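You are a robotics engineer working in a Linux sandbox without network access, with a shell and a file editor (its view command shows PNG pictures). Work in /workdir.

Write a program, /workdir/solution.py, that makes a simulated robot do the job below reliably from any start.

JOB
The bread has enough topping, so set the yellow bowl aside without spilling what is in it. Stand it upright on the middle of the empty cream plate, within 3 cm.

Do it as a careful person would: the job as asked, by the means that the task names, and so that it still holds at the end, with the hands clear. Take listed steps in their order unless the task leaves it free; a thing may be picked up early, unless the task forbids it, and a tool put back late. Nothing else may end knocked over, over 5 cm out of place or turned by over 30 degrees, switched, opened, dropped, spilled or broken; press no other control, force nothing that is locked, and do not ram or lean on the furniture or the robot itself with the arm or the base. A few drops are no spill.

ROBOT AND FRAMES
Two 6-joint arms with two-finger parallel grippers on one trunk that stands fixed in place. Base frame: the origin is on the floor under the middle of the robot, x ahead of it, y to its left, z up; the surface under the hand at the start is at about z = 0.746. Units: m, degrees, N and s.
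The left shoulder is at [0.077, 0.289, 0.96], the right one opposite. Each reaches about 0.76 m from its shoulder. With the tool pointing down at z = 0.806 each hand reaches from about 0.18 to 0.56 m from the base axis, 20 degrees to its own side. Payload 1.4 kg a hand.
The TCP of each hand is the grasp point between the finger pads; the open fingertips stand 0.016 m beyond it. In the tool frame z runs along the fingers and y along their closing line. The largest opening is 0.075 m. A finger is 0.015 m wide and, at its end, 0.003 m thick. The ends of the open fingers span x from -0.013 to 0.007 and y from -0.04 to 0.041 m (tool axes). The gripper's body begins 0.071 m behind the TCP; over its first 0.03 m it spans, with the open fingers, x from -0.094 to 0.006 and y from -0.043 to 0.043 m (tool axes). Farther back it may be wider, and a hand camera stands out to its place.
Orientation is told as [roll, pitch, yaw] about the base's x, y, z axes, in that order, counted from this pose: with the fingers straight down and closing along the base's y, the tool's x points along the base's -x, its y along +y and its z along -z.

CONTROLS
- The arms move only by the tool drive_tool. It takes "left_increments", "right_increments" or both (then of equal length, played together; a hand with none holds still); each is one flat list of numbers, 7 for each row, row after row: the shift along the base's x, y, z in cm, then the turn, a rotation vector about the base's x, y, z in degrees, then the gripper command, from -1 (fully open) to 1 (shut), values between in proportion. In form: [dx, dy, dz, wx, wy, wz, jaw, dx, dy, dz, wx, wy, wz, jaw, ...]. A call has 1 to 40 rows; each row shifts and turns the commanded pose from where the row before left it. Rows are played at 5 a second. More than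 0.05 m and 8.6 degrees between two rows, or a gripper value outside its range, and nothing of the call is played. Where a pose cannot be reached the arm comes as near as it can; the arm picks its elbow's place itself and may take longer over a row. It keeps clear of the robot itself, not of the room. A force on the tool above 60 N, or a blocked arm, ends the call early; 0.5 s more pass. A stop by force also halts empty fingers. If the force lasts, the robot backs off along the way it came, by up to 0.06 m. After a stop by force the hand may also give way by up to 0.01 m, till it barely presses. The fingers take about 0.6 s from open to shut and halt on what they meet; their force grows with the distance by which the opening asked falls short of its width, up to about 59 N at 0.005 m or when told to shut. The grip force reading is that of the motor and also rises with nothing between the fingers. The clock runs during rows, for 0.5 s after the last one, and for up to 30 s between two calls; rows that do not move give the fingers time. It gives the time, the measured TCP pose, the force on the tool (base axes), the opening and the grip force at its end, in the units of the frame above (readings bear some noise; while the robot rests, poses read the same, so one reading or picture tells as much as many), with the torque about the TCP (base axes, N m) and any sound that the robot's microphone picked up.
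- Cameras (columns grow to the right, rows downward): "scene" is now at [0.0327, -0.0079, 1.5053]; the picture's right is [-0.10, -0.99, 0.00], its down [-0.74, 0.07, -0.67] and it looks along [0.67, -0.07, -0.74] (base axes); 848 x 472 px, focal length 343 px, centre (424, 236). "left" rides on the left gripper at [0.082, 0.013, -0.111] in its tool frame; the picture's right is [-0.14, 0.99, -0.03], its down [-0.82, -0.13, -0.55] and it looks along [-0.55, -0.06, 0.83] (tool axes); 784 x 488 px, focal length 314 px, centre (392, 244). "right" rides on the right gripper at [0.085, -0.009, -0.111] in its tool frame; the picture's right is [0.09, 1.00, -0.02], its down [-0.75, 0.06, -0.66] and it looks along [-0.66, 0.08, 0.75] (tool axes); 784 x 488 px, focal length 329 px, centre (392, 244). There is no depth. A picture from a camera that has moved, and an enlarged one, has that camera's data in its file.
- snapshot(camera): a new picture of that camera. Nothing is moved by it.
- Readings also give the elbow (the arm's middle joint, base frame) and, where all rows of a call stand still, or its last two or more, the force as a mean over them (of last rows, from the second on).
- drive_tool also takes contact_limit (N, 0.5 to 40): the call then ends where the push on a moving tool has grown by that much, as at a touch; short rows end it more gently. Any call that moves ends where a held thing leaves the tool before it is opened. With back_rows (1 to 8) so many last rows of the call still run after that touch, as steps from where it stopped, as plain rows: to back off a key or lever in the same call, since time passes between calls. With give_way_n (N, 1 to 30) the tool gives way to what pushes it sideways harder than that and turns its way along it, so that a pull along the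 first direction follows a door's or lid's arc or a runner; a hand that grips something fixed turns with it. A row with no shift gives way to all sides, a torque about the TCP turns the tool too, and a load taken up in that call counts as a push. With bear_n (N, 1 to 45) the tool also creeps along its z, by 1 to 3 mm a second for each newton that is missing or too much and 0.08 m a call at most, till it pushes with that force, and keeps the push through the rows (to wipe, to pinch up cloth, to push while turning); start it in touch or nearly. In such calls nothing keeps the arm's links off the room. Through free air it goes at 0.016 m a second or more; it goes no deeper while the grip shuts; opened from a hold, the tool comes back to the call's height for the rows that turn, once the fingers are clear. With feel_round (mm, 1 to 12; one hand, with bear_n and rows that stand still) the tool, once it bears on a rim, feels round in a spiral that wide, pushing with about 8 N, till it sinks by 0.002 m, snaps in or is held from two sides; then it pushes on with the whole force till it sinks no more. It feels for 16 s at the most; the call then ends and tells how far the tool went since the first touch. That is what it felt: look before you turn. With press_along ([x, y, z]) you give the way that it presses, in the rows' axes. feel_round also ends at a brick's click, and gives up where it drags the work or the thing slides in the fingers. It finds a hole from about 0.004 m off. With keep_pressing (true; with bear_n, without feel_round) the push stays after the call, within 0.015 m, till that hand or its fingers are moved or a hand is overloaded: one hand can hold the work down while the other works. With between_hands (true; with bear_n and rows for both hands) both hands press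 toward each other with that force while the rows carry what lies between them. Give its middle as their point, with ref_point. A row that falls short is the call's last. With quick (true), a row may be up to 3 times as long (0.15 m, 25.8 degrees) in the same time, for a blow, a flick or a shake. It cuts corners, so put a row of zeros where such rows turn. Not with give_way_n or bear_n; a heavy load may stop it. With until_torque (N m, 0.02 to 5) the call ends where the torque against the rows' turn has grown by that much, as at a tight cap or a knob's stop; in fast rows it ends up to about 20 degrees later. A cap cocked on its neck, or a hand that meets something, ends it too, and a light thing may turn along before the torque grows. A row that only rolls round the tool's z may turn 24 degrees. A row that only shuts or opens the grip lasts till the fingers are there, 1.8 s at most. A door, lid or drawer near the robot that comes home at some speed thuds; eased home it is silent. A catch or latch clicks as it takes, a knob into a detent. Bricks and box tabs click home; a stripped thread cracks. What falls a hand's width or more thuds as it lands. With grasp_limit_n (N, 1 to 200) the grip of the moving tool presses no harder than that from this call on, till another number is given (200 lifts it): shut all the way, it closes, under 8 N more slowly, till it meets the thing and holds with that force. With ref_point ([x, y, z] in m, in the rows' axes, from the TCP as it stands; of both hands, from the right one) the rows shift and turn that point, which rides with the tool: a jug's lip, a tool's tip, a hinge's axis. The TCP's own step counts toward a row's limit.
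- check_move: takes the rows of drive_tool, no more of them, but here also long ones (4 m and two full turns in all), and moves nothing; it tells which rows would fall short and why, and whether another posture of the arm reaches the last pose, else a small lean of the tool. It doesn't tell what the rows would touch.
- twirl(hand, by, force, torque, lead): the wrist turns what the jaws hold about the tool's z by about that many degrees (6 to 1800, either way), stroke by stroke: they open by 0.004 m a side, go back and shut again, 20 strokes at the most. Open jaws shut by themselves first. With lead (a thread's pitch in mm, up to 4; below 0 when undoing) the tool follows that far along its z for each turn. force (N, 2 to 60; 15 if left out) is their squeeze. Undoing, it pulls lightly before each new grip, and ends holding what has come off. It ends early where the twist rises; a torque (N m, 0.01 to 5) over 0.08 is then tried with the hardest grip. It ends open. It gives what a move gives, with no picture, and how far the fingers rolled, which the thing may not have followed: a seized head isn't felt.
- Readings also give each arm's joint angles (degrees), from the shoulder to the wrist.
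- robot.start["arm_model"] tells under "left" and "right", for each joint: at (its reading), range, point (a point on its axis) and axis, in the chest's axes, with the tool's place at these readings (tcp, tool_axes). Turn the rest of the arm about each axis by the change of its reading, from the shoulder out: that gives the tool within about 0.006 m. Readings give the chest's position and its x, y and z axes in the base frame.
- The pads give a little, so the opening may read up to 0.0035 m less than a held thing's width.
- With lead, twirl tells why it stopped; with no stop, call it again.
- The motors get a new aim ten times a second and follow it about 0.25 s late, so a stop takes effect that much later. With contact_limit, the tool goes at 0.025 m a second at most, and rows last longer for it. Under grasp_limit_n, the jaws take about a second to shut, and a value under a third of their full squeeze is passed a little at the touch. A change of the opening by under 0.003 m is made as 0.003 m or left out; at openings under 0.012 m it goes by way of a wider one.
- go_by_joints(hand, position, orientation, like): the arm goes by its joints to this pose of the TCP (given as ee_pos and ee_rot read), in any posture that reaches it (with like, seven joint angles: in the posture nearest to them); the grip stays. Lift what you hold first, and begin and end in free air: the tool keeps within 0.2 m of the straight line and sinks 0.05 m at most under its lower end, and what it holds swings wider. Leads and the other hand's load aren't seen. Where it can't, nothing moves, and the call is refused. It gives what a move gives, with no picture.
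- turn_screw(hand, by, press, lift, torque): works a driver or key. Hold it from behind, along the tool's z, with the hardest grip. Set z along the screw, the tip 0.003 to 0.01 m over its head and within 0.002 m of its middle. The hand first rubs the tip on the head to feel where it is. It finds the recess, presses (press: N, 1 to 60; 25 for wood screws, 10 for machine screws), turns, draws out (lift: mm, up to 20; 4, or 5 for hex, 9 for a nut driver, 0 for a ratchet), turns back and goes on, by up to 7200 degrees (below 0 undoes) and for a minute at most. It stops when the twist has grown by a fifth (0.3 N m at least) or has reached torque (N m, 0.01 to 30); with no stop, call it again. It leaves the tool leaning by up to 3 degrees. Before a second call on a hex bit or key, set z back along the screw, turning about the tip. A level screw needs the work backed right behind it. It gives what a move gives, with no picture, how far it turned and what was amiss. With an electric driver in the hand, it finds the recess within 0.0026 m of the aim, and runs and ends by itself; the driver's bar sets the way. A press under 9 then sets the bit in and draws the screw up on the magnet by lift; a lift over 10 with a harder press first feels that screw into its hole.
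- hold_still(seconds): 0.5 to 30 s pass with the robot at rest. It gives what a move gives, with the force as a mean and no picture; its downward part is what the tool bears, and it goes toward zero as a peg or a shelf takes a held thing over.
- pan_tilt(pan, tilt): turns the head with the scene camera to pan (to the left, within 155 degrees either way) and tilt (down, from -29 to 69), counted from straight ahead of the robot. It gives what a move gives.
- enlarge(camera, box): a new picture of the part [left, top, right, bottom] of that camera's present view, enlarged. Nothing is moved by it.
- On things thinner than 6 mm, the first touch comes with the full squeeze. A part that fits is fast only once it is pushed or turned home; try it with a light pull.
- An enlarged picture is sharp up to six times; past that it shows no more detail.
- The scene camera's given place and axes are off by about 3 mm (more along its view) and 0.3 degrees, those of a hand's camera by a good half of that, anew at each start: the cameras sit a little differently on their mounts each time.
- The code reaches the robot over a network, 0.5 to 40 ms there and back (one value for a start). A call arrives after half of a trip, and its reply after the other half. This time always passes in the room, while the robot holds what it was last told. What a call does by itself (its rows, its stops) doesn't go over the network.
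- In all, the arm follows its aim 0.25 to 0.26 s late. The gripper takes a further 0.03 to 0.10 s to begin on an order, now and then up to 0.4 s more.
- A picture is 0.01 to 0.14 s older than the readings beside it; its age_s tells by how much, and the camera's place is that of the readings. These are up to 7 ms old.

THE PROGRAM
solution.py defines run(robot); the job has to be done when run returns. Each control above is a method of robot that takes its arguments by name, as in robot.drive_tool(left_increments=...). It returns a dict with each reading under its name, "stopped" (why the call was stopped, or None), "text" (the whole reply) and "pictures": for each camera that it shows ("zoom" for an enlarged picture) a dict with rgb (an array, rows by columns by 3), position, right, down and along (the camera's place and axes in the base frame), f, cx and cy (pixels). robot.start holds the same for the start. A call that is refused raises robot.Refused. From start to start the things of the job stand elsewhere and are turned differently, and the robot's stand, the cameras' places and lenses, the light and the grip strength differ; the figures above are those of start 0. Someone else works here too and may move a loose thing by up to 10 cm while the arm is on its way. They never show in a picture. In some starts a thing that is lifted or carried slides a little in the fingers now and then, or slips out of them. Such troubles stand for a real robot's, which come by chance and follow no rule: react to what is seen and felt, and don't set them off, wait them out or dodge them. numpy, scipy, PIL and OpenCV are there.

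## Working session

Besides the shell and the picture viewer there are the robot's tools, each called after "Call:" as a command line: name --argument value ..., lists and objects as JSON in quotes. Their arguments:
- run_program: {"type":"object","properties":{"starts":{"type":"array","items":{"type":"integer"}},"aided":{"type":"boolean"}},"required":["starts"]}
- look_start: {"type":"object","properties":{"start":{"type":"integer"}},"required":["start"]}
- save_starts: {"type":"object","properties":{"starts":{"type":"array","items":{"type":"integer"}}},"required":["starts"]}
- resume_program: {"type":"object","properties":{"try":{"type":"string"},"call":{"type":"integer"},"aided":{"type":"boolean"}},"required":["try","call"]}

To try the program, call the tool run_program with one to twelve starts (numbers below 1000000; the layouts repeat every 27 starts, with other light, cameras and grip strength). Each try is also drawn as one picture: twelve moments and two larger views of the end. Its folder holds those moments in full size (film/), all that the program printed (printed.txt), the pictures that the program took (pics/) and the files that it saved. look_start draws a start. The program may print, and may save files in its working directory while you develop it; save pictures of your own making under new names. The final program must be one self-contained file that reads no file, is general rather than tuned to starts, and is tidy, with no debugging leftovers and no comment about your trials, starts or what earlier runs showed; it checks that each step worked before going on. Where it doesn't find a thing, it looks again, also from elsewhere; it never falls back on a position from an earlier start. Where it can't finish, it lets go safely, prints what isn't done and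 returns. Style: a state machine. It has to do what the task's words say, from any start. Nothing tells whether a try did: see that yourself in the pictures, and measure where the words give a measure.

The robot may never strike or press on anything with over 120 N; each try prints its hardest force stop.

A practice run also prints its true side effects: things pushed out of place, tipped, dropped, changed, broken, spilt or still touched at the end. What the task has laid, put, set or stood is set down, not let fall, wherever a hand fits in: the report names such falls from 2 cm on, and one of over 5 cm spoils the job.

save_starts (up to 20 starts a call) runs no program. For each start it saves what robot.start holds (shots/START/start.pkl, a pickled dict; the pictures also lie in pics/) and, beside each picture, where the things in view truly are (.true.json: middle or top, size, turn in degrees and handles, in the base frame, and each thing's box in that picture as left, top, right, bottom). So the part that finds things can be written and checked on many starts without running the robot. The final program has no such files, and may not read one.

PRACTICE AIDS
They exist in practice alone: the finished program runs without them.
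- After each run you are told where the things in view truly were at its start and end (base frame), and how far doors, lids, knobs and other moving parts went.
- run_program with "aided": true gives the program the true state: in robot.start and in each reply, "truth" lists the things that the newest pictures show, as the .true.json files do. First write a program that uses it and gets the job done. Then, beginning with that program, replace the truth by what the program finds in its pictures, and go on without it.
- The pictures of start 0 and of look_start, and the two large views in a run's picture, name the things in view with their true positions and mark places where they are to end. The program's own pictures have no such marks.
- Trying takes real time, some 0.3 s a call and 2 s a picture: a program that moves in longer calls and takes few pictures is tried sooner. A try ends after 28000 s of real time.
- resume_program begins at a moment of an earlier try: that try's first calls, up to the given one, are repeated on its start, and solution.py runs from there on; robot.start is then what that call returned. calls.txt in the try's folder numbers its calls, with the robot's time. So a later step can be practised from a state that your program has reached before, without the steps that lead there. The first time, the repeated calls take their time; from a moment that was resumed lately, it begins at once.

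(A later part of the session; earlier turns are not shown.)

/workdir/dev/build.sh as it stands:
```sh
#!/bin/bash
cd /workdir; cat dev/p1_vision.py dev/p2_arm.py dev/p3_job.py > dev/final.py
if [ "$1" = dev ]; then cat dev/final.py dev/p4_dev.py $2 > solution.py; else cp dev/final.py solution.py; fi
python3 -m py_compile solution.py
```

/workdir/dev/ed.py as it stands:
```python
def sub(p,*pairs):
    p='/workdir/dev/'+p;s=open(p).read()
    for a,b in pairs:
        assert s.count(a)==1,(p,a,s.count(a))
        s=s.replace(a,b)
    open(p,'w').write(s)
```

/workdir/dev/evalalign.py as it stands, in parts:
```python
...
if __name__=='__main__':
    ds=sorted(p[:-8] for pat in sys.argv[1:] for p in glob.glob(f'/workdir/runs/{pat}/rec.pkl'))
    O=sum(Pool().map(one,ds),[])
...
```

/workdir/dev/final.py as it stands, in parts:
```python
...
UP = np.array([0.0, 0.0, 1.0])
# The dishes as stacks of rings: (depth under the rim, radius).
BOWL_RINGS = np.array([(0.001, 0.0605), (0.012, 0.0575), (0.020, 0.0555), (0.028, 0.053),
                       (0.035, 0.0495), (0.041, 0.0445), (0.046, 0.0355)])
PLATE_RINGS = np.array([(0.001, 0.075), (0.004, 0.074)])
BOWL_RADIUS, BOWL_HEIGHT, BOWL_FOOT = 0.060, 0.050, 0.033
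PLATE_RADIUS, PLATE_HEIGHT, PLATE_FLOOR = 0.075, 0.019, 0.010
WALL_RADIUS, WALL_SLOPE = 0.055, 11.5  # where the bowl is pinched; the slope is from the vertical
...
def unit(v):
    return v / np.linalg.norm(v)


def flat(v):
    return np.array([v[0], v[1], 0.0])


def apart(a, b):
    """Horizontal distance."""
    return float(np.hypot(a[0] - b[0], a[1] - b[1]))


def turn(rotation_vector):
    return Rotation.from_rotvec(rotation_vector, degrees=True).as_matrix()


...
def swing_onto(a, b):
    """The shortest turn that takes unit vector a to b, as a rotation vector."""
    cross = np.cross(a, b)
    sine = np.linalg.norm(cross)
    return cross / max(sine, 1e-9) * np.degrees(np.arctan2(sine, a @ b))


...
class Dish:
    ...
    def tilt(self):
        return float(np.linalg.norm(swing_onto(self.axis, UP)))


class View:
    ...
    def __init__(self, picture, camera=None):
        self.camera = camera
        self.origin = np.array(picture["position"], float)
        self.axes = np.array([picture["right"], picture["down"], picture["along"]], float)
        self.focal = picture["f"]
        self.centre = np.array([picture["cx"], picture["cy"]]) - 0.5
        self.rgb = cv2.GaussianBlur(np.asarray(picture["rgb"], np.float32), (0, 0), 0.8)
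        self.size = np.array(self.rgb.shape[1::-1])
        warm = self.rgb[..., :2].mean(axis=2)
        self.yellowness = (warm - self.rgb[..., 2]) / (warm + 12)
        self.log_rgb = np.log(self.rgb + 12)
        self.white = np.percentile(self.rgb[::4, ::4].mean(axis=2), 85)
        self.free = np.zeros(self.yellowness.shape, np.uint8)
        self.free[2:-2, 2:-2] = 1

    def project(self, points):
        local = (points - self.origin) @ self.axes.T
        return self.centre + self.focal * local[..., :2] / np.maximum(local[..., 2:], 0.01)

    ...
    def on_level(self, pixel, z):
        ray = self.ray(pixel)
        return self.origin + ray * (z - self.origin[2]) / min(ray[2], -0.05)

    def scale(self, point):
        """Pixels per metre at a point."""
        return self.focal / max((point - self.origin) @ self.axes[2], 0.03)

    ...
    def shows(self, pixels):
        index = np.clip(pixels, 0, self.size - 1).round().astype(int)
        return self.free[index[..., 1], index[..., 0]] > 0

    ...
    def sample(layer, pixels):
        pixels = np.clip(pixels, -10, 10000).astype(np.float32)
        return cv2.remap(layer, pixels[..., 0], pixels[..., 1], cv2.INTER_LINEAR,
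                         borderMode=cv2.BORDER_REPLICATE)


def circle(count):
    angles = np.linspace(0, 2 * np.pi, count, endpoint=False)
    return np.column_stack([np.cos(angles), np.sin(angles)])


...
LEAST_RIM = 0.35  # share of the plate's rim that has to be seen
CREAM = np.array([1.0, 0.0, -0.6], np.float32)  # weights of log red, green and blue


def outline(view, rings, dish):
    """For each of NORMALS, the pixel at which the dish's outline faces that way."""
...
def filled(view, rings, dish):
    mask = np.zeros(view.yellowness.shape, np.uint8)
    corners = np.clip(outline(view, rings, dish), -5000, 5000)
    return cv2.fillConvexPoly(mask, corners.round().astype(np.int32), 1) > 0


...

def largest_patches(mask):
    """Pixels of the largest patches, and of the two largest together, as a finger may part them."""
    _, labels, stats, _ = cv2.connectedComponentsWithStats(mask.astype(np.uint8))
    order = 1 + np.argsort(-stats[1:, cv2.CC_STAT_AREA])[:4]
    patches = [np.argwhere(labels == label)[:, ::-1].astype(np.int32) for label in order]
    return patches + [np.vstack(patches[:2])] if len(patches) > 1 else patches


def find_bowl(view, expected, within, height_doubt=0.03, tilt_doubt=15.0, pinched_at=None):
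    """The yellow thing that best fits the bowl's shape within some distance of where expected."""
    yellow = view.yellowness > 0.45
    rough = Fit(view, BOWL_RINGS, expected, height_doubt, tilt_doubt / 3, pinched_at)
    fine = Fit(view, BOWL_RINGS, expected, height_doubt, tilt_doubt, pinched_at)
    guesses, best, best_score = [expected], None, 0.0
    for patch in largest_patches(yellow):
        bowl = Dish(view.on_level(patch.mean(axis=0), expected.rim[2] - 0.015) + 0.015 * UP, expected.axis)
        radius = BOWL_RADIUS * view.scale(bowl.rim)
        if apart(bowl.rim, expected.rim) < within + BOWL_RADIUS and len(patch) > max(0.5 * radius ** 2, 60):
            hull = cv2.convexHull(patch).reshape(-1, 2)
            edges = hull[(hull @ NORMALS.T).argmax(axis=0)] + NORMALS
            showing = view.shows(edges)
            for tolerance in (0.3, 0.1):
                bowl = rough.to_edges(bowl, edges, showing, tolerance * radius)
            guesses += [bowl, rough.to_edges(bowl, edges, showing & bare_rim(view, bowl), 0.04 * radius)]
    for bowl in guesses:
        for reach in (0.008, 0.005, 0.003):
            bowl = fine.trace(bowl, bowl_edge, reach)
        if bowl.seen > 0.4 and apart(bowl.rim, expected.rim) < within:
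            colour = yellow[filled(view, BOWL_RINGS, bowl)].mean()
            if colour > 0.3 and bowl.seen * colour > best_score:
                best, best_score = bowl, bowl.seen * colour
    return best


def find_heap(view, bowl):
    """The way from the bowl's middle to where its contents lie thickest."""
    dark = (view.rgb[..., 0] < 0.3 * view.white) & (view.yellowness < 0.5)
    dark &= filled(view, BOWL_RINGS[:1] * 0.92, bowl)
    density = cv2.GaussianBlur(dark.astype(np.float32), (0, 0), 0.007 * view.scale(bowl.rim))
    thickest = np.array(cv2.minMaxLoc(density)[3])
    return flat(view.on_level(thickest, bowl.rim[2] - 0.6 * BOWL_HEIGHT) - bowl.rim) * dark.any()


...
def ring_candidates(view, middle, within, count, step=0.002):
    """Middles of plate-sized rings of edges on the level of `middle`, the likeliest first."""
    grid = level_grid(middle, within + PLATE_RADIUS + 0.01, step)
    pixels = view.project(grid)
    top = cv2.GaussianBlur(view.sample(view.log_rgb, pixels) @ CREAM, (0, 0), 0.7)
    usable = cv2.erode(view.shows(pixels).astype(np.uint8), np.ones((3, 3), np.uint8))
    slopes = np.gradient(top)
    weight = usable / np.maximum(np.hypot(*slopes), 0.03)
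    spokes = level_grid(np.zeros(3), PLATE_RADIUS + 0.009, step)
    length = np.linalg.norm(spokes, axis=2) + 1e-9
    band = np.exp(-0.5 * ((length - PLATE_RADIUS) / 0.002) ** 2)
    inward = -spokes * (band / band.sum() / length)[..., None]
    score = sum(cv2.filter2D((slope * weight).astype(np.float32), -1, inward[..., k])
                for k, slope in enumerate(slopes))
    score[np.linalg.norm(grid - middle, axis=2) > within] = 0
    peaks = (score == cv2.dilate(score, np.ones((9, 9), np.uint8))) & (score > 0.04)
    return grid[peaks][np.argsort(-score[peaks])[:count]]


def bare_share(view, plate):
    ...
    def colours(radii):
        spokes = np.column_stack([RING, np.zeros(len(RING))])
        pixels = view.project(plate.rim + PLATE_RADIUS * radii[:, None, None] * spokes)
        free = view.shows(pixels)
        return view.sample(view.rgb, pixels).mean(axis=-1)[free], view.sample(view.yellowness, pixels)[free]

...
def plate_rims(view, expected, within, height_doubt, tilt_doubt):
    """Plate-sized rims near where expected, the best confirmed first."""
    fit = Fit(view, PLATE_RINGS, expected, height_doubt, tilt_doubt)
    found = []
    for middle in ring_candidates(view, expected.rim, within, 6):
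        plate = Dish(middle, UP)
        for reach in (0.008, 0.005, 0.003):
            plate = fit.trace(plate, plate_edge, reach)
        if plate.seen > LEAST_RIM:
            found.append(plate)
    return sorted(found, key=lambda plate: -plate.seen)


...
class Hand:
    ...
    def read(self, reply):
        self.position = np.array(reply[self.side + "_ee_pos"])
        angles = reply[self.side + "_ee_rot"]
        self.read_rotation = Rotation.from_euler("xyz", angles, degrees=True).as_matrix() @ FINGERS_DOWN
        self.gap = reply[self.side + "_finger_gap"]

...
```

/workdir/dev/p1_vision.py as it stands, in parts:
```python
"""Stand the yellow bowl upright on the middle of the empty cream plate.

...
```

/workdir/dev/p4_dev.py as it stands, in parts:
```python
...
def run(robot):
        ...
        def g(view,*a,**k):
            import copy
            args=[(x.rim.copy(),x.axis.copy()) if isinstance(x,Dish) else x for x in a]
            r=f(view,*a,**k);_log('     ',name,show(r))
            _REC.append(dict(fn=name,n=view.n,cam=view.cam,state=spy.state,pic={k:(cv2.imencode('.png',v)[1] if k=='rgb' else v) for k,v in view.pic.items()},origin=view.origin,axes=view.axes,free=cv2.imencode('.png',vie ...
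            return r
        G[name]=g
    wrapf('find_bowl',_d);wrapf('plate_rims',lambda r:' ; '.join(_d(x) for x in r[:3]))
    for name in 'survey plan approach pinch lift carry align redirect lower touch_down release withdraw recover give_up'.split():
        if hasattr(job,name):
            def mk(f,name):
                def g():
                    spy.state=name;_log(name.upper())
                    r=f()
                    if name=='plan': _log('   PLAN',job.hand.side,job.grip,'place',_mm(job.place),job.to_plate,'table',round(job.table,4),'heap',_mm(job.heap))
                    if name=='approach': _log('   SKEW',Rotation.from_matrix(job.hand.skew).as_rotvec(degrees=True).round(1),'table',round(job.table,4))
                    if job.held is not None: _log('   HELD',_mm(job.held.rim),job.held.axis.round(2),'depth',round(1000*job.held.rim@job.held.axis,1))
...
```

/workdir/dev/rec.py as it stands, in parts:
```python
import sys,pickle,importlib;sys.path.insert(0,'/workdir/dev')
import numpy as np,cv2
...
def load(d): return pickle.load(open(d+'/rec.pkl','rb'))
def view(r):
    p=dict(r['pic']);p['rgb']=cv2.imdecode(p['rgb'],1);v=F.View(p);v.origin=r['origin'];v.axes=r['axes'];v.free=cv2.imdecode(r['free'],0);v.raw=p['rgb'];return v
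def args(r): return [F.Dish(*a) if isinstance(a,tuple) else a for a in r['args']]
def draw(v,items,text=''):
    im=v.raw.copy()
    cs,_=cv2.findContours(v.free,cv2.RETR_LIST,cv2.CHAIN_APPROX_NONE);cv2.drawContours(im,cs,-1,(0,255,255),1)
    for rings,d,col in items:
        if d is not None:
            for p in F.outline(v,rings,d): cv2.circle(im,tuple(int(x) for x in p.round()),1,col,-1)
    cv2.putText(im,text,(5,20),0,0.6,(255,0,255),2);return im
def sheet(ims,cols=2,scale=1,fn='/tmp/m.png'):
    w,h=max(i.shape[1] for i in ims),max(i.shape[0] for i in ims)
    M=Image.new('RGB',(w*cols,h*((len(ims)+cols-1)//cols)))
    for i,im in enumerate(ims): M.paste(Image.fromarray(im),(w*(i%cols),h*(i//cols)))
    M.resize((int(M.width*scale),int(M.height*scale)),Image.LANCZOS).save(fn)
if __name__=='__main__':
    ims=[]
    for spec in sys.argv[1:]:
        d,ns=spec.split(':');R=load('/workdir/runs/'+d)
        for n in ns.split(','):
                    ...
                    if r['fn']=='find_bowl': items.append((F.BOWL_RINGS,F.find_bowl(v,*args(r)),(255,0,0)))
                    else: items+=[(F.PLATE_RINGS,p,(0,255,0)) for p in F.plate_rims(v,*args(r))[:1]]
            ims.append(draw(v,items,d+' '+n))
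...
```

```bash
cd /workdir && python3 dev/brief.py '026*'; python3 dev/evalalign.py '026*'; grep -n heard runs/026*/log.txt | cut -c1-200; sed -n 14,75p runs/026_start10/log.txt | cut -c1-140
```

```text
026_start10
   l(-1,60,28)T sk-1.,-3.3,1.3 PIN z773t2!1/5 d16.1 z795t3 z802t1!0/9 z818t3 z814t2 ALI z814t2 LOW z799t1!8/14 d5.1 td8:[2,1,10] WIT z782t0
026_start11
   l(1,30,28)T sk-2.2,-2.8,0.5 PIN z784t2 d20.2 z812t2 z817t2 z819t2 ALI z819t2 LOW z815t6 d8.7 td11:[7,-2,11] WIT z794t0
026_start12
   r(1,15,15)F sk-0.6,-0.4,0.1 PIN z785t0 d5.1 z818t8 z815t2 z819t1 LOW z797t1 d14.0 td7:[4,0,10] WIT z785t0
   l(1,15,15)T sk-0.1,1.,0.2 PIN z786t3 d14.5 z814t2 z818t1!0/14 z816t2 ALI z816t2 LOW z810t1 d11.2 td9:[6,-3,12] WIT z795t0
026_start13
   l(1,15,15)T sk-3.2,3.,1.5 PIN z770t2!5/14 d16.7 z792t3 z799t1 z800t1 z808t2 ALI z808t2 LOW z790t1 d16.6 td8:[4,-1,12] WIT z779t0
026_start27
   r(1,15,22)T sk-0.2,1.1,0.3 PIN z771t1!8/14 d18.8 z797t2 z803t3 z808t1 ALI z808t1 LOW z793t1 d17.7 td6:[2,-1,10] WIT z781t0
026_start28
   l(1,15,15)T sk4.6,0.6,-1.1 PIN z777t1!4/14 d13.9 z807t5 z809t2 z810t1 z817t0 ALI z817t0 LOW z806t6 d4.9 td11:[6,-1,12] WIT z787t0
026_start30
   r(1,75,15)F sk0.9,1.6,0.1 PIN z777t1!6/12 d15.7 z810t2 z810t1 LOW z793t1 d14.6 td8:[6,3,10] WIT z777t0
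   l(1,75,22)T sk-0.2,3.5,0.8 PIN z779t4!3/10 d14.2 z804t4 z804t4 z806t1!0/11 z813t1 ALI z813t1 LOW z799t6 d6.3 td9:[7,2,13] WIT z787t0
026_start32
   r(1,15,15)F sk2.6,0.5,-0.6 PIN z778t1!4/14 d14.5 z806t2 z809t2 LOW z788t4 d12.3 td7:[8,3,11] WIT z777t0
   l(1,60,15)T sk0.,-1.1,-0.2 PIN z778t1!6/14 d6.5 z811t7 z807t3 z809t2 z810t2 ALI z810t2 LOW z801t2 d19.0 td8:[9,-2,11] WIT z788t0
026_start33
   r(1,30,22)T sk-0.2,1.,0.3 PIN z773t1 d16.0 z802t2 z810t1 z810t1 z805t0 ALI z805t0 LOW z795t0!4/14 d17.6 td6:[1,0,10] WIT z782t0
026_start34
   r(1,90,15)F sk2.8,0.8,-0.6 PIN z774t1!4/12 d17.1 z796t5 z804t2 z803t2 LOW z783t2 d17.9 td7:[9,4,13] WIT z773t0
   l(1,90,22)T sk0.8,-0.4,-0.4 PIN z775t3 d19.2 z798t1 z806t2 z818t2 ALI z818t2 LOW z803t1 d17.6 td10:[3,-3,11] WIT z784t0
026_start35
   l(1,15,22)T sk2.5,2.7,-0.4 PIN z777t1 d17.9 z807t2 z803t3 z806t1 ALI z806t1 LOW z799t1 d14.7 td8:[3,-3,10] WIT z789t4
026_start9
   r(1,15,15)F sk-3.,-1.3,0.5 PIN z777t0!6/14 d14.2 z804t5 z808t1 z808t2 LOW z790t1 d13.6 td8:[5,4,11] WIT z776t0
   l(1,75,15)T sk0.1,0.1,0. PIN z776t0 d18.5 z804t4 z810t2 z814t2 ALI z814t2 LOW z803t1 d18.3 td9:[8,-3,12] WIT z787t0
alignhand 12 true [0.   0.12 0.33] false [0.   0.31 0.36] err [ 3.  10.6 11.1] ratio [0.   0.36 0.92]
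     ('026_start10', 30) [ 0.34  0.28 11.06  1.  ]
     ('026_start11', 28) [ 0.    0.36 -1.    0.  ]
     ('026_start12', 63) [0.3  0.   3.12 0.96]
     ('026_start13', 27) [0.26 0.   7.19 0.66]
     ('026_start28', 28) [ 0.33  0.28 10.21  0.94]
     ('026_start30', 67) [0.39 0.16 8.89 0.97]
     ('026_start32', 67) [0.34 0.   0.99 1.  ]
     ('026_start33', 27) [0.33 0.19 2.12 0.75]
     ('026_start34', 66) [0.32 0.   2.86 0.66]
     ('026_start35', 28) [0.32 0.   4.82 0.91]
     ('026_start9', 66) [0.22 0.   2.   0.69]
alignzoom 12 true [0.   0.28 0.59] false [0.13 0.46 0.63] err [3.9 7.5 7.7] ratio [0.   0.41 0.9 ]
     ('026_start11', 30) [ 0.    0.63 -1.    0.  ]
     ('026_start13', 29) [0.63 0.31 3.85 0.95]
surveywide 29 true [0.  0.  0.7] false [0.27 0.45 0.49] err [ 5.1  9.9 10.6] ratio [0.   0.   0.72]
surveyzoom 29 true [0.63 0.65 0.94] false [0.   0.13 0.16] err [4.8 8.1 8.2] ratio [0.8  0.91 0.98]
APPROACH
  #7 19.8 l n35 p [516, 0, 850] lag [-1, 1, 4] F [-5, 4, 0] gap 0.0311 0.0 q [71, 32, 92, 26] 
  #8 snapshot left |  bowl [540, -81, 772] t0 y-166.0 | plate [677, 199, 756] t0 y-104.0
      find_bowl [541, -77, 791] t3.6 s0.73/0.79
  #9 21.6 l n5 p [531, -12, 824] lag [0, -1, 5] F [-8, 2, 0] gap 0.0311 0.1 q [58, 38, 90, 27] 
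  #10 22.6 l n2 p [532, -12, 823] lag [1, -2, 8] F [-3, 1, 0] gap 0.0311 0.1 q [58, 38, 90, 27] 
  #11 23.5 l n2 p [532, -11, 822] lag [2, -2, 9] F [-1, 0, 2] gap 0.0311 0.0 q [58, 37, 90, 27] 
  #12 snapshot left |  bowl [540, -81, 772] t0 y-166.0 | plate [677, 199, 756] t0 y-104.0
      chips same 10/10
      find_bowl [546, -75, 794] t0.2 s0.77/0.96
  #13 25.7 l n7 p [553, -21, 783] lag [0, 0, 5] F [-7, 4, 1] gap 0.0311 0.2 q [46, 39, 90, 27] 
  #14 26.6 l n2 p [552, -21, 779] lag [-1, 0, 4] F [-7, 3, 0] gap 0.0311 0.1 q [46, 39, 90, 27] 
  #15 snapshot left |  bowl [540, -81, 772] t0 y-166.0 | plate [677, 199, 756] t0 y-104.0
      chips same 7/7
      find_bowl [550, -76, 791] t3.4 s0.51/0.94
  #16 27.9 l n2 p [557, -22, 777] lag [-1, -1, 5] F [-7, 4, 1] gap 0.0311 0.0 q [44, 39, 90, 27] 
   SKEW [-1.  -3.3  1.3] table 0.7398
PINCH
  #17 28.8 l n1 p [557, -22, 777] lag [0, -1, 6] F [-8, 4, 1] gap 0.0209 0.1 q [44, 39, 90, 27] 
  #18 29.7 l n1 p [557, -22, 777] lag [0, -1, 6] F [-4, 2, 2] gap 0.0131 0.1 q [44, 39, 90, 27] 
  #19 31.9 l n4 p [559, -25, 779] lag [2, -3, 8] F [-6, 4, 1] gap 0.0048 28.0 q [44, 38, 90, 27] 
  #20 snapshot left |  bowl [553, -86, 773] t2 y-154.0 | plate [677, 199, 756] t0 y-104.0
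      chips same 1/5
      find_bowl [559, -80, 794] t2.4 s0.59/0.67
   HELD [-8, -57, 0] [-0.45 -0.23 -0.86] depth 16.1
CARRY
  #21 34.2 l n7 p [554, -21, 800] lag [-6, 3, -15] F [3, -1, -1] gap 0.0048 28.8 q [38, 47, 88, 28] 
  #22 35.1 l n2 p [553, -20, 803] lag [-7, 4, -20] F [1, -1, -3] gap 0.0048 28.6 q [36, 48, 88, 28] 
  #23 snapshot left |  bowl [547, -80, 795] t3 y-154.0 | plate [785, -66, 756] t0 y-94.0
      chips same 5/5
      find_bowl [556, -76, 815] t3.7 s0.53/0.68
   HELD [-8, -56, 4] [-0.48 -0.19 -0.86] depth 11.4
CARRY
  #24 38.9 l n11 p [553, 57, 808] lag [-5, -1, -13] F [4, -3, -2] gap 0.0048 25.5 q [64, 39, 107, 61] 
  #25 snapshot left |  bowl [584, 8, 802] t1 y-113.0 | plate [677, 199, 756] t0 y-104.0
      chips same 0/9
      find_bowl [593, 18, 817] t0.9 s0.49/0.69
   HELD [-11, -56, 6] [-0.46 -0.15 -0.88] depth 8.0
CARRY
  #26 41.1 l n7 p [588, 143, 824] lag [-4, 1, 0] F [-7, 2, -1] gap 0.0046 27.1 q [58, 46, 107, 61] 
  #27 snapshot left |  bowl [628, 102, 818] t3 y-101.0 | plate [677, 199, 756] t0 y-104.0
      chips same 8/11
      find_bowl [631, 108, 835] t5.3 s0.68/0.68
   HELD [-7, -56, 1] [-0.4  -0.21 -0.89] depth 14.1
CARRY
  #28 43.7 l n8 p [632, 231, 818] lag [-3, 0, 0] F [1, 0, 0] gap 0.0046 26.3 q [46, 49, 102, 61] 
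  #29 snapshot left |  bowl [677, 197, 814] t2 y-91.0 | plate [677, 199, 756] t0 y-104.0
      chips same 11/11
      find_bowl [684, 208, 828] t3.0 s0.42/0.69
   HELD [-11, -56, 7] [-0.41 -0.15 -0.9 ] depth 7.0
ALIGN
  #30 snapshot left |  bowl [677, 197, 814] t2 y-91.0 | plate [677, 199, 756] t0 y-104.0
      chips same 11/11
      find_bowl [682, 206, 829] t0.9 s0.49/0.68
  #31 snapshot scene |  bowl [677, 197, 814] t2 y-91.0 | plate [677, 199, 756] t0 y-104.0
  #32 enlarge scene |  bowl [677, 197, 814] t2 y-91.0 | plate [677, 199, 756] t0 y-104.0
      plate_rims [682, 204, 761] t0.9 s0.69/0.72
      plate_rims 
   HELD [-8, -56, 4] [-0.41 -0.19 -0.89] depth 11.1
LOWER
  #33 46.1 l n4 p [630, 230, 804] lag [-3, 1, 3] F [-5, 0, 0] gap 0.0046 26.1 q [47, 48, 103, 61] 
  #34 snapshot left |  bowl [676, 200, 799] t1 y-91.0 | plate [677, 199, 756] t0 y-104.0
```

```bash
cd /workdir && python3 dev/rec.py 026_start10:15,20,25,29 026_start12:$(grep -A4 ^PINCH runs/026_start12/log.txt | grep -m1 snapshot | sed 's/ *#\([0-9]*\).*/\1/') 026_start28:$(grep -A3 ^LOWER runs/026_start28/log.txt | grep -m1 snapshot | sed 's/ *#\([0-9]*\).*/\1/')
```

```text
(no output)
```

View /tmp/m.png

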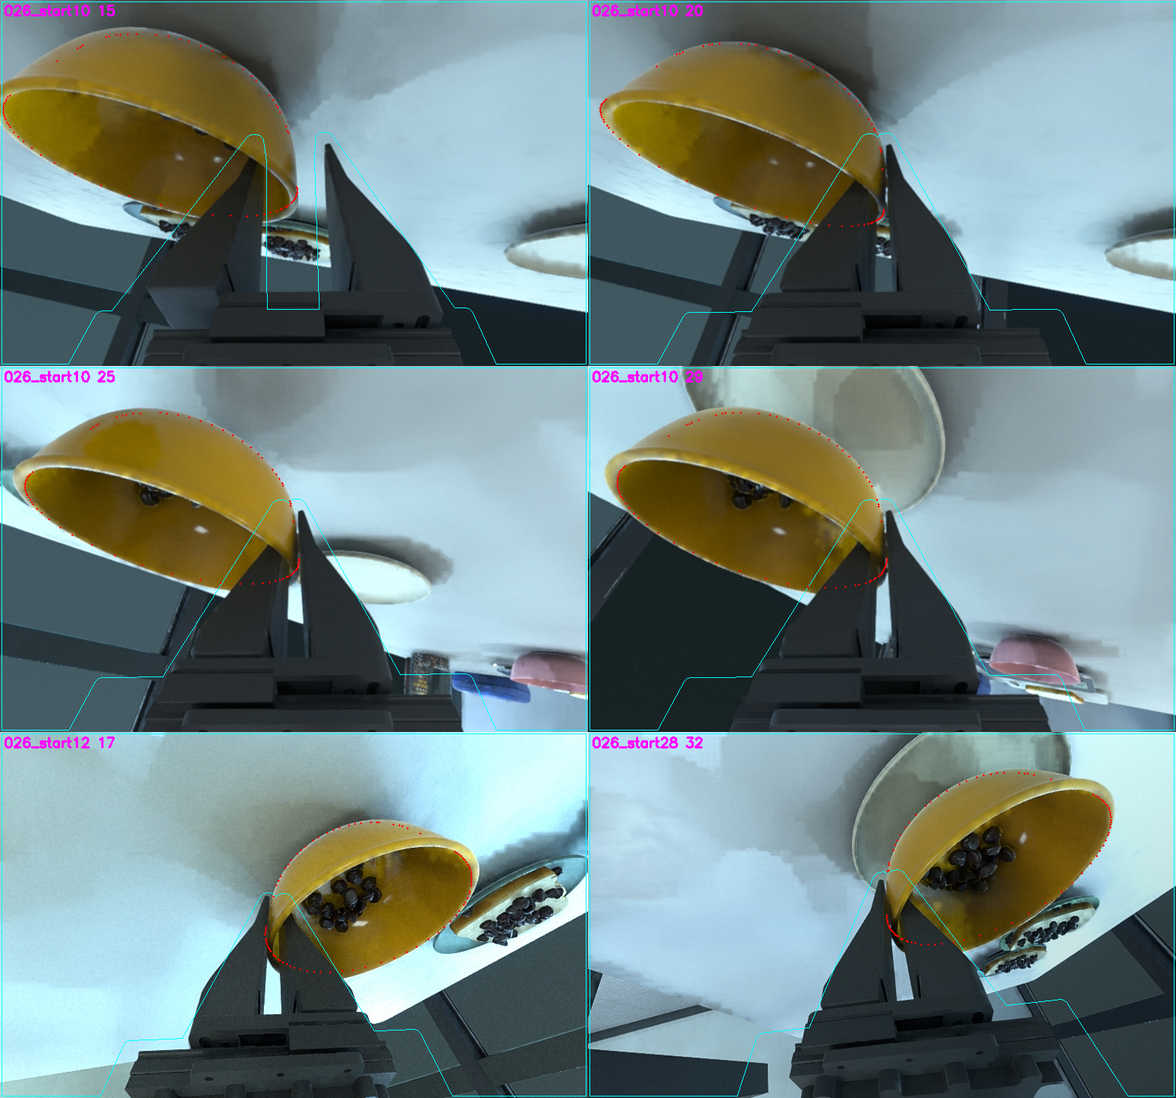

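```bash
cd /workdir && cat > dev/crops.py <<'E'
import sys;sys.path.insert(0,'/workdir/dev')
from rec import *
def crop(v,b,im,W=440,H=330):
    P=F.outline(v,F.BOWL_RINGS,b);c=(P.min(0)+P.max(0))/2;s=min(W/(np.ptp(P[:,0])*1.12),H/(np.ptp(P[:,1])*1.12))
    M=np.array([[s,0,W/2-s*c[0]],[0,s,H/2-s*c[1]]]);return cv2.warpAffine(im,M,(W,H),flags=cv2.INTER_CUBIC),M
if __name__=='__main__':
    ims=[]
    for spec in sys.argv[1:]:
        d,ns=spec.split(':');R=load('/workdir/runs/'+d)
        for n in ns.split(','):
            r=[r for r in R if r['n']>=int(n) and r['fn']=='find_bowl'][0];v=view(r);b=F.find_bowl(v,*args(r));im=crop(v,b,v.raw)[0];cv2.putText(im,d[4:]+' '+str(r['n']),(5,20),0,0.6,(255,0,255),2);ims.append(im)
    sheet(ims,3,1)
E
python3 dev/crops.py 026_start10:4,5,8,29 026_start12:5,8,17 026_start28:32 025_start8:27
```

```text
(no output)
```

View /tmp/m.png

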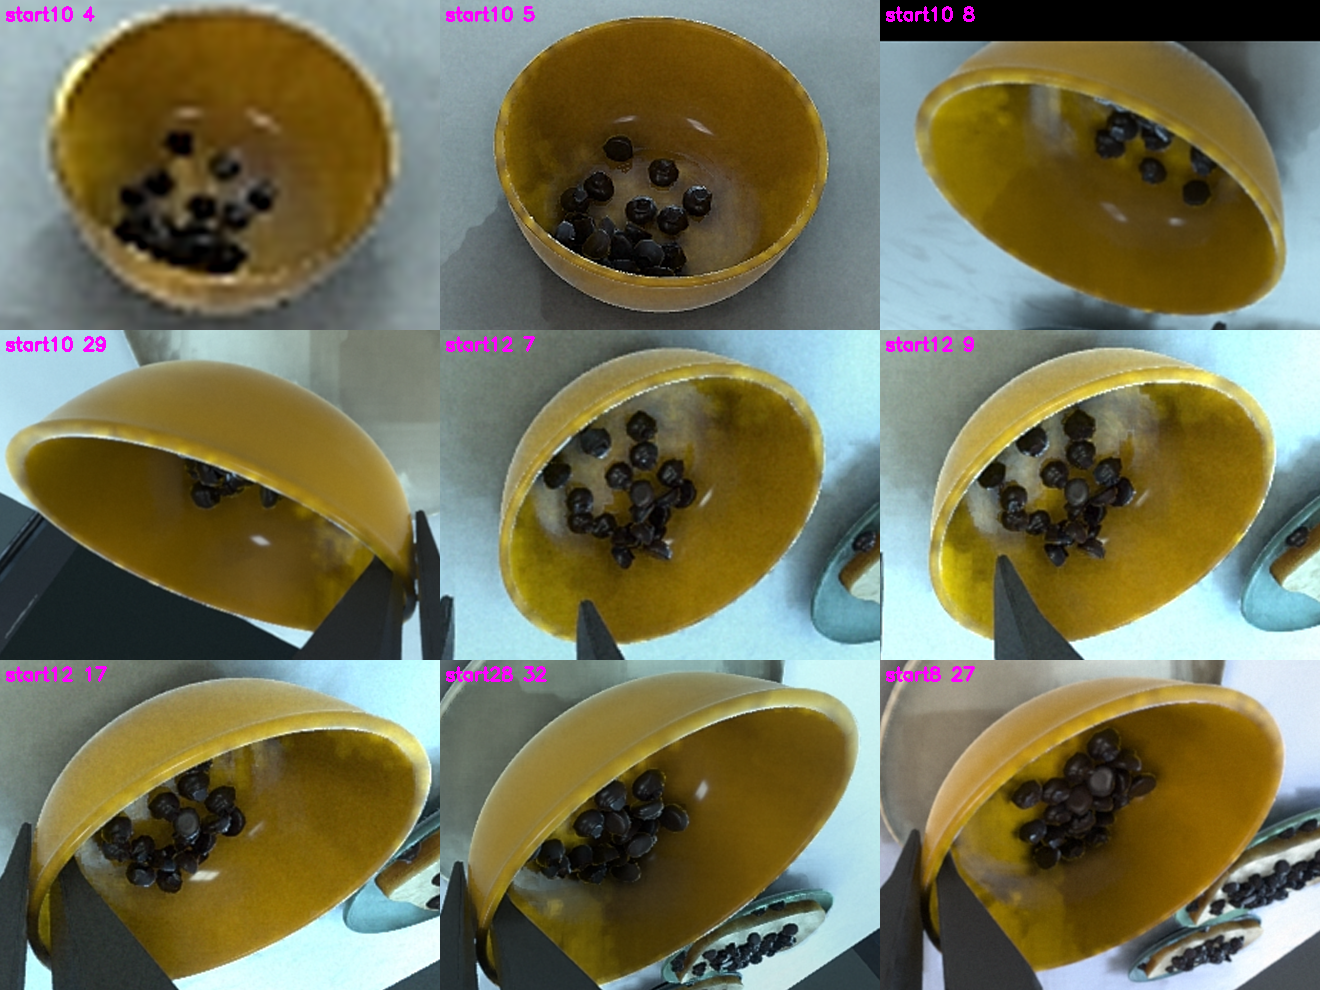

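```bash
cd /workdir && cp dev/p1_vision.py dev/p1_old.py.txt && cp dev/final.py dev/final_old.py && python3 - <<'E'
p='dev/p1_vision.py';s=open(p).read()
a=s.index("def circle(count):");b=s.index("def largest_patches")
s=s[:a]+'''ANGLES = np.radians(np.arange(0, 360, 3))
RING = np.column_stack([np.cos(ANGLES), np.sin(ANGLES), np.zeros(len(ANGLES))])
CREAM = np.array([1.0, 0.0, -0.6], np.float32)  # weights of log red, green and blue
LEAST_RIM = 0.35  # share of the plate's rim that has to be seen


def along_loop(points):
    return np.roll(points, -1, axis=0) - np.roll(points, 1, axis=0)


@dataclass
class Contour:
    """A line that a dish shows in a picture: the outline of a stack of thick rings."""
    rings: np.ndarray  # rows of (depth under the rim, radius)
    swell: float       # half their thickness; below 0 for the inner side
    layer: str         # the View's layer that falls across the line, going outward
    least_fall: float

    def points(self, view, dish):
        """Points of the dish that lie evenly along the line in the picture."""
        upright = (self.rings[:, 1:, None] * RING - self.rings[:, :1, None] * UP).reshape(-1, 3)
        points = dish.rim + upright @ turn(swing_onto(UP, dish.axis)).T
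        pixels = view.project(points).astype(np.float32)
        hull = cv2.convexHull(pixels, returnPoints=False).ravel()
        hull = np.append(hull, hull[0])
        lengths = np.append(0, np.cumsum(np.linalg.norm(np.diff(pixels[hull], axis=0), axis=1)))
        evenly = np.linspace(0, lengths[-1], 90, endpoint=False)
        points = np.column_stack([np.interp(evenly, lengths, column) for column in points[hull].T])
        return points + self.swell * unit(np.cross(along_loop(points), points - view.origin))

    def pixels(self, view, dish):
        return view.project(self.points(view, dish))

    def mask(self, view, dish):
        corners = np.clip(self.pixels(view, dish), -5000, 5000).round().astype(np.int32)
        return cv2.fillConvexPoly(np.zeros_like(view.free), corners, 1) > 0

    def edges(self, view, dish, half):
        """The strongest edges within so many pixels of the line, as matches for Fit.solve."""
        points = self.points(view, dish)
        pixels = view.project(points)
        normals = outward(pixels)
        lines = pixels[:, None] + np.arange(-half, half, 0.5)[:, None] * normals[:, None]
        inner, outer = lines - 1.5 * normals[:, None], lines + 1.5 * normals[:, None]
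        layer = getattr(view, self.layer)
        fall = (view.sample(layer, inner) - view.sample(layer, outer)) * view.shows(inner) * view.shows(outer)
        edges = lines[np.arange(len(lines)), fall.argmax(axis=1)]
        return np.hstack([points, normals, edges])[fall.max(axis=1) > self.least_fall]


def outward(pixels):
    return unit(along_loop(pixels)[:, ::-1] * [1, -1])


BOWL_OUTLINE = Contour(BOWL_RINGS, 0.0017, "yellow", 0.07)
BOWL_MOUTH = Contour(BOWL_RINGS[:1], -0.0022, "shade", 0.10)
PLATE_OUTLINE = Contour(PLATE_RINGS, 0.0, "cream", 0.035)


@dataclass
class Fit:
    """Fits a dish to a picture. What is known beforehand steadies its height and tilt."""
    view: View
    prior: Dish
    height_doubt: float
    tilt_doubt: float
    pinched_at: np.ndarray = None  # a point that lies in the wall

    def solve(self, dish, matches, tolerance):
        """Move the dish so that its points meet their edges. Returns it, and which of them do."""
        points, normals, edges = np.hsplit(matches, [3, 5])

        def build(x):
            return Dish(dish.rim + x[:3] / 1000, turn(flat(x[3:])) @ dish.axis)

        def misses(x):
            moved = build(x).rim + (points - dish.rim) @ turn(flat(x[3:])).T
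            return ((self.view.project(moved) - edges) * normals).sum(axis=1) / tolerance

        def residuals(x):
            trial, miss = build(x), misses(x)
            known = [*swing_onto(trial.axis, self.prior.axis) / self.tilt_doubt,
                     (trial.rim[2] - self.prior.rim[2]) / self.height_doubt]
            if self.pinched_at is not None:
                radius = np.linalg.norm(np.cross(self.pinched_at - trial.rim, trial.axis))
                known.append((radius - WALL_RADIUS) / 0.001)
            return np.append(np.sign(miss) * np.sqrt(np.log1p(miss ** 2)), known)

        best = least_squares(residuals, np.zeros(5), method="lm", max_nfev=90, ftol=1e-3).x
        return build(best), np.abs(misses(best)) < 1.5

    def trace(self, dish, contours):
        """Fit to the edges near the contours, ever more narrowly. The first is the outline."""
        view = self.view
        for reach in (0.008, 0.005, 0.003):
            half = max(reach * view.scale(dish.rim), 2.5)
            matches = [contour.edges(view, dish, half) for contour in contours]
            if len(matches[0]) < 10:
                return Dish(dish.rim, dish.axis)
            dish, met = self.solve(dish, np.vstack(matches), max(0.8, 0.2 * half))
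        showing = view.shows(contours[0].pixels(view, dish))
        return Dish(dish.rim, dish.axis, showing.mean(), met[:len(matches[0])].sum() / len(showing))

    def wrap(self, dish, patch):
        """Fit the bowl's outline round a patch of pixels."""
        hull = cv2.convexHull(patch).reshape(-1, 2)
        for share in (0.3, 0.15, 0.05):
            points = BOWL_OUTLINE.points(self.view, dish)
            normals = outward(self.view.project(points))
            edges = hull[(hull @ normals.T).argmax(axis=0)] + normals
            matches = np.hstack([points, normals, edges])[self.view.shows(edges)]
            if len(matches) >= 10:
                dish = self.solve(dish, matches, share * BOWL_RADIUS * self.view.scale(dish.rim))[0]
        return dish


'''+s[b:]
a=s.index("def find_bowl(");b=s.index("def find_heap")
s=s[:a]+'''def find_bowl(view, expected, within, height_doubt=0.03, tilt_doubt=15.0, pinched_at=None):
    """The yellow thing that best fits the bowl's shape within some distance of where expected."""
    yellow = view.yellowness > 0.45
    rough = Fit(view, expected, height_doubt, tilt_doubt / 3, pinched_at)
    fine = replace(rough, tilt_doubt=tilt_doubt)
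    guesses = [expected]
    for patch in largest_patches(yellow):
        rim = view.on_level(patch.mean(axis=0), expected.rim[2] - 0.015) + 0.015 * UP
        large = len(patch) > max(0.5 * (BOWL_RADIUS * view.scale(rim)) ** 2, 60)
        if large and apart(rim, expected.rim) < within + BOWL_RADIUS:
            guesses.append(rough.wrap(Dish(rim, expected.axis), patch))
    bowls = [fine.trace(guess, (BOWL_OUTLINE, BOWL_MOUTH)) for guess in guesses]
    bowls = [bowl for bowl in bowls if bowl.seen > 0.4 and apart(bowl.rim, expected.rim) < within
             and yellow[BOWL_OUTLINE.mask(view, bowl)].mean() > 0.3]
    return max(bowls, key=lambda bowl: bowl.seen, default=None)


'''+s[b:]
open(p,'w').write(s)
import sys;sys.path.insert(0,'dev')
from ed import sub
sub('p1_vision.py',("filled(view, BOWL_RINGS[:1] * 0.92, bowl)","BOWL_MOUTH.mask(view, bowl)"),
("view.sample(view.log_rgb, pixels) @ CREAM","view.sample(view.cream, pixels)"),
('''        spokes = np.column_stack([RING, np.zeros(len(RING))])
        pixels = view.project(plate.rim + PLATE_RADIUS * radii[:, None, None] * spokes)''','''        pixels = view.project(plate.rim + PLATE_RADIUS * radii[:, None, None] * RING)'''),
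('''    fit = Fit(view, PLATE_RINGS, expected, height_doubt, tilt_doubt)
    found = []
    for middle in ring_candidates(view, expected.rim, within, 6):
        plate = Dish(middle, UP)
        for reach in (0.008, 0.005, 0.003):
            plate = fit.trace(plate, plate_edge, reach)
        if plate.seen > LEAST_RIM:
            found.append(plate)
    return sorted(found, key=lambda plate: -plate.seen)
''','''    fit = Fit(view, expected, height_doubt, tilt_doubt)
    middles = ring_candidates(view, expected.rim, within, 6)
    plates = [fit.trace(Dish(middle, UP), (PLATE_OUTLINE,)) for middle in middles]
    return sorted((plate for plate in plates if plate.seen > LEAST_RIM), key=lambda plate: -plate.seen)
'''),
("    return v / np.linalg.norm(v)\n","    return v / np.maximum(np.linalg.norm(v, axis=-1, keepdims=True), 1e-12)\n"),
('''        self.log_rgb = np.log(self.rgb + 12)
''','''        self.log_rgb = np.log(self.rgb + 12)
        self.yellow = np.minimum(self.yellowness, YCAP)  # alike on the glossy rim and inside the bowl
        self.shade = -np.log(self.rgb.mean(axis=2) + 30)
        self.cream = self.log_rgb[..., 0] - 0.6 * self.log_rgb[..., 2]
'''),("CREAM = np.array([1.0, 0.0, -0.6], np.float32)  # weights of log red, green and blue\n","YCAP = 0.35\n"),
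('''BOWL_RINGS = np.array([(0.001, 0.0605), (0.012, 0.0575), (0.020, 0.0555), (0.028, 0.053),
                       (0.035, 0.0495), (0.041, 0.0445), (0.046, 0.0355)])''','''BOWL_RINGS = np.array([(0.002, 0.0585), (0.012, 0.0555), (0.020, 0.0535), (0.027, 0.051),
                       (0.034, 0.048), (0.040, 0.043), (0.044, 0.035)])'''))
s=open('dev/p3_job.py').read();import re
s=re.sub(r"outline\((\w+), BOWL_RINGS, ",r"BOWL_OUTLINE.pixels(\1, ",s);open('dev/p3_job.py','w').write(s)
s=open('dev/rec.py').read()
s=s.replace("F.outline(v,rings,d)","np.vstack([c.pixels(v,d) for c in rings])").replace("F.BOWL_RINGS","(F.BOWL_OUTLINE,F.BOWL_MOUTH)").replace("F.PLATE_RINGS","(F.PLATE_OUTLINE,)");open('dev/rec.py','w').write(s)
sub('crops.py',("F.outline(v,F.BOWL_RINGS,b)","F.BOWL_OUTLINE.pixels(v,b)"),("im=crop(v,b,v.raw)[0];","""b=b or args(r)[0];im,M=crop(v,b,v.raw)
            for c in (F.BOWL_OUTLINE,F.BOWL_MOUTH):
                for p in c.edges(v,b,max(0.003*v.scale(b.rim),2.5))[:,5:]: cv2.circle(im,tuple((M@[*p,1]).round().astype(int).tolist()),2,(0,255,0),-1)
                for p in c.pixels(v,b): cv2.circle(im,tuple((M@[*p,1]).round().astype(int).tolist()),1,(255,0,0),-1)
            """))
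E
dev/build.sh dev; python3 dev/crops.py 026_start10:4,5,8,15,29 026_start12:17 026_start28:32 025_start8:27 024_start0:14
```

```text
(no output)
```

View /tmp/m.png

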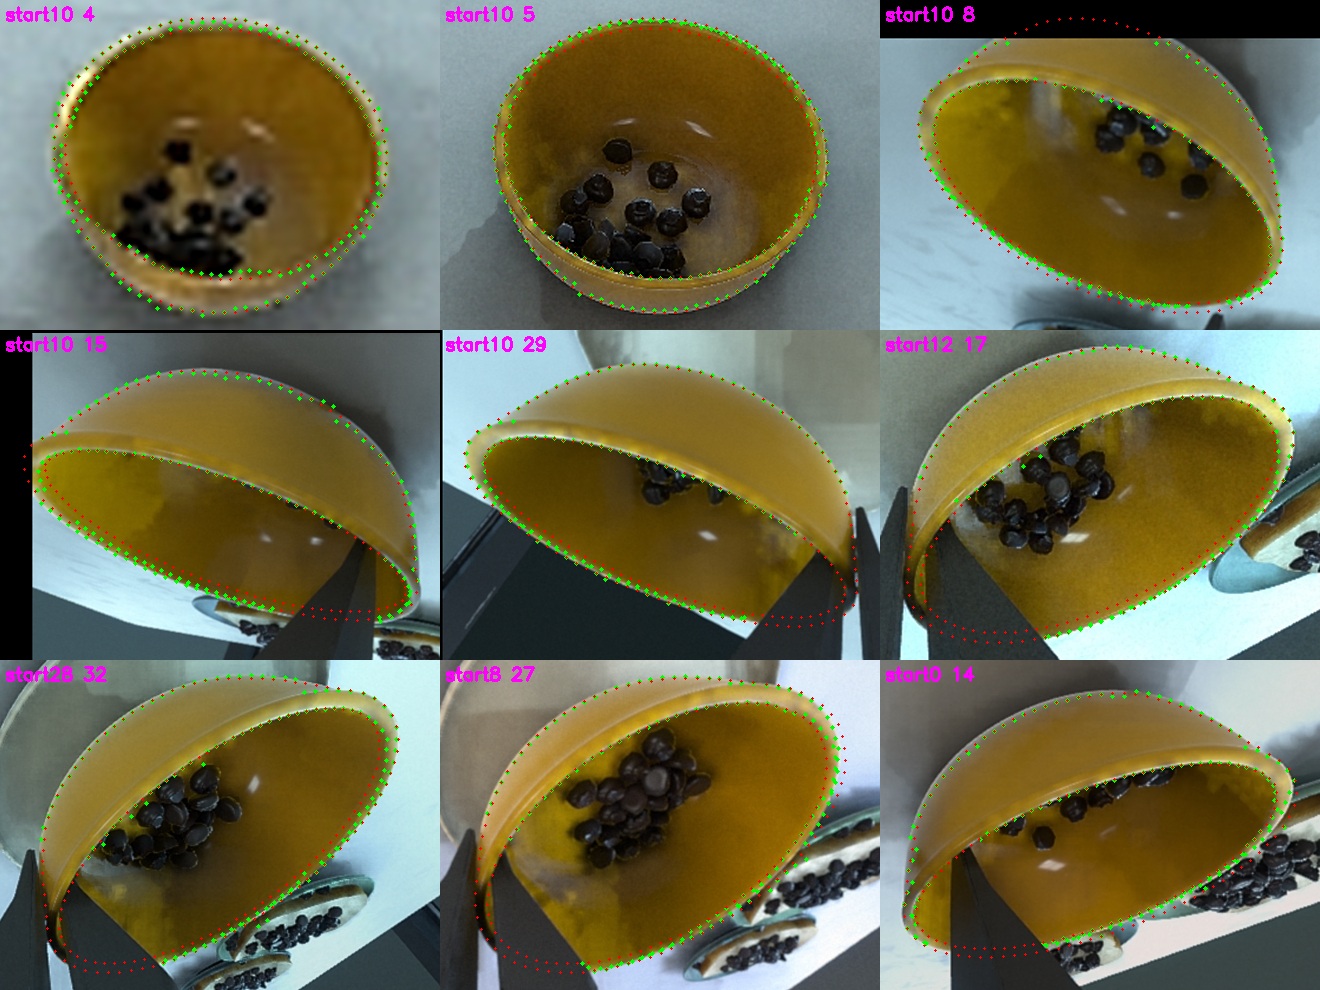

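```bash
cd /workdir && python3 - <<'E'
import sys;sys.path.insert(0,'dev')
from ed import sub
sub('p1_vision.py',('''        return np.hstack([points, normals, edges])[fall.max(axis=1) > self.least_fall]
''','''        valid = fall.max(axis=1) > self.least_fall
        if self.swell < 0:  # the inner side is sharp only on the near half
            valid &= (points - dish.rim) @ (view.origin - dish.rim) > 0
        return np.hstack([points, normals, edges])[valid]
'''))
E
dev/build.sh dev; cat > dev/evalfit.py <<'E'
import sys,glob,os;sys.path.insert(0,'/workdir/dev')
os.environ['OMP_NUM_THREADS']=os.environ['OPENBLAS_NUM_THREADS']='1'
import rec
from rec import *
from multiprocessing import Pool
import time
def one(job):
    d,setup=job;cv2.setNumThreads(1);out=[];hold=0
    if setup=='old':
        import final_old;rec.F=final_old
    else: exec(setup,vars(rec.F))
    F=rec.F
    for r in load(d):
        if r['fn']=='find_bowl' and 'yellow bowl' in r['truth']:
            v=view(r);a=args(r);t0=time.time();t=r['truth']['yellow bowl'];pinched=len(a)==5
            if r['state']=='survey': hold+=1
            if r['state']=='align': continue
            b=F.find_bowl(v,*a[:4])
            kind=('held' if pinched else r['state']) if r['cam']!='scene' else ('zoom' if r['pic']['f']>600 else 'wide')
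            o=dict(d=d.split('/')[-1],n=r['n'],kind=kind,hold=hold,ok=b is not None,t=time.time()-t0)
            if b: o.update(err=(b.rim-0.025*b.axis-t['centre'])*1000,tilt=b.tilt-t['tilt'],seen=b.seen,ratio=b.seen/b.showing,rad=1000*np.linalg.norm(np.cross(r['tcp']-b.rim,b.axis)),rim=(b.rim-r['tcp'])@r['R']*1000,axis=np.degrees(b.axis@r['R']),ray=F.unit(b.rim-v.origin))
            out.append(o)
    return out
def report(pats,setup,verbose=False):
    ds=sorted(p[:-8] for pat in pats for p in glob.glob(f'/workdir/runs/{pat}/rec.pkl'))
    with Pool() as P: O=sum(P.map(one,[(d,setup) for d in ds],1),[])
    print('==',setup,'none',[(o['d'],o['n']) for o in O if not o['ok']],'time',round(np.mean([o['t'] for o in O]),2));O=[o for o in O if o['ok']]
    f=lambda a,q:np.percentile(a,q).round(2).tolist()
    for kind in('wide','zoom','approach','held','withdraw'):
        o=[x for x in O if x['kind']==kind];s=f"{kind} {len(o)} err {f([np.linalg.norm(x['err']) for x in o],[50,100])} seen {f([x['seen'] for x in o],[0])} ratio {f([x['ratio'] for x in o],[0,5,50])}"
        if kind=='zoom': s+=f" tilt {f([abs(x['tilt']) for x in o],[50,100])} along {f([x['err']@x['ray'] for x in o],[0,50,100])}"
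        if kind=='held':
            dev=[];ax=[]
            for k in {(x['d'],x['hold']) for x in o}:
                g=[x for x in o if (x['d'],x['hold'])==k][1:]
                for x in g: dev.append(np.linalg.norm(x['rim']-np.median([y['rim'] for y in g],0)));ax.append(np.linalg.norm(x['axis']-np.median([y['axis'] for y in g],0)))
            s+=f" rad {f([x['rad'] for x in o],[0,5,50,95,100])} dev {f(dev,[50,90,100])} ax {f(ax,[50,90,100])}"
        print('  ',s)
        if verbose: print('      ',[(x['d'],x['n'],round(x['ratio'],2)) for x in o if x['ratio']<0.7])
if __name__=='__main__':
    for setup in sys.argv[2:] or ['']: report(sys.argv[1].split(','),setup,setup=='')
E
nproc; time python3 dev/evalfit.py '025*,026*' old ''
```

```text
2
== old none [] time 0.27
   wide 44 err [11.94, 30.54] seen [0.71] ratio [0.71, 0.74, 0.82]
   zoom 44 err [6.16, 13.74] seen [0.77] ratio [0.77, 0.82, 0.9] tilt [0.76, 1.97] along [-6.89, 0.48, 13.26]
   approach 78 err [7.91, 27.96] seen [0.51] ratio [0.54, 0.71, 0.94]
   held 137 err [7.66, 57.32] seen [0.43] ratio [0.61, 0.69, 0.95] rad [50.75, 52.05, 54.88, 60.54, 101.32] dev [0.68, 7.59, 47.82] ax [0.54, 4.27, 16.72]
   withdraw 26 err [8.03, 15.46] seen [0.53] ratio [0.57, 0.62, 0.84]
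==  none [] time 0.06
   wide 44 err [8.34, 19.46] seen [0.77] ratio [0.77, 0.84, 0.99]
       []
   zoom 44 err [11.23, 18.07] seen [0.82] ratio [0.82, 0.85, 0.96] tilt [0.39, 0.92] along [-17.23, -10.32, 3.26]
       []
   approach 78 err [7.75, 27.36] seen [0.52] ratio [0.6, 0.76, 0.92]
       [('026_start10', 15, np.float64(0.63)), ('026_start27', 11, np.float64(0.6))]
   held 137 err [7.62, 25.48] seen [0.61] ratio [0.79, 0.87, 0.97] rad [50.21, 51.33, 53.75, 58.05, 59.1] dev [0.55, 1.35, 6.08] ax [0.12, 0.77, 5.22]
       []
   withdraw 26 err [7.59, 14.53] seen [0.59] ratio [0.67, 0.69, 0.85]
       [('026_start10', 47, np.float64(0.69)), ('026_start27', 42, np.float64(0.67))]
real	1m7.495s
user	2m3.941s
sys	0m0.629s
```

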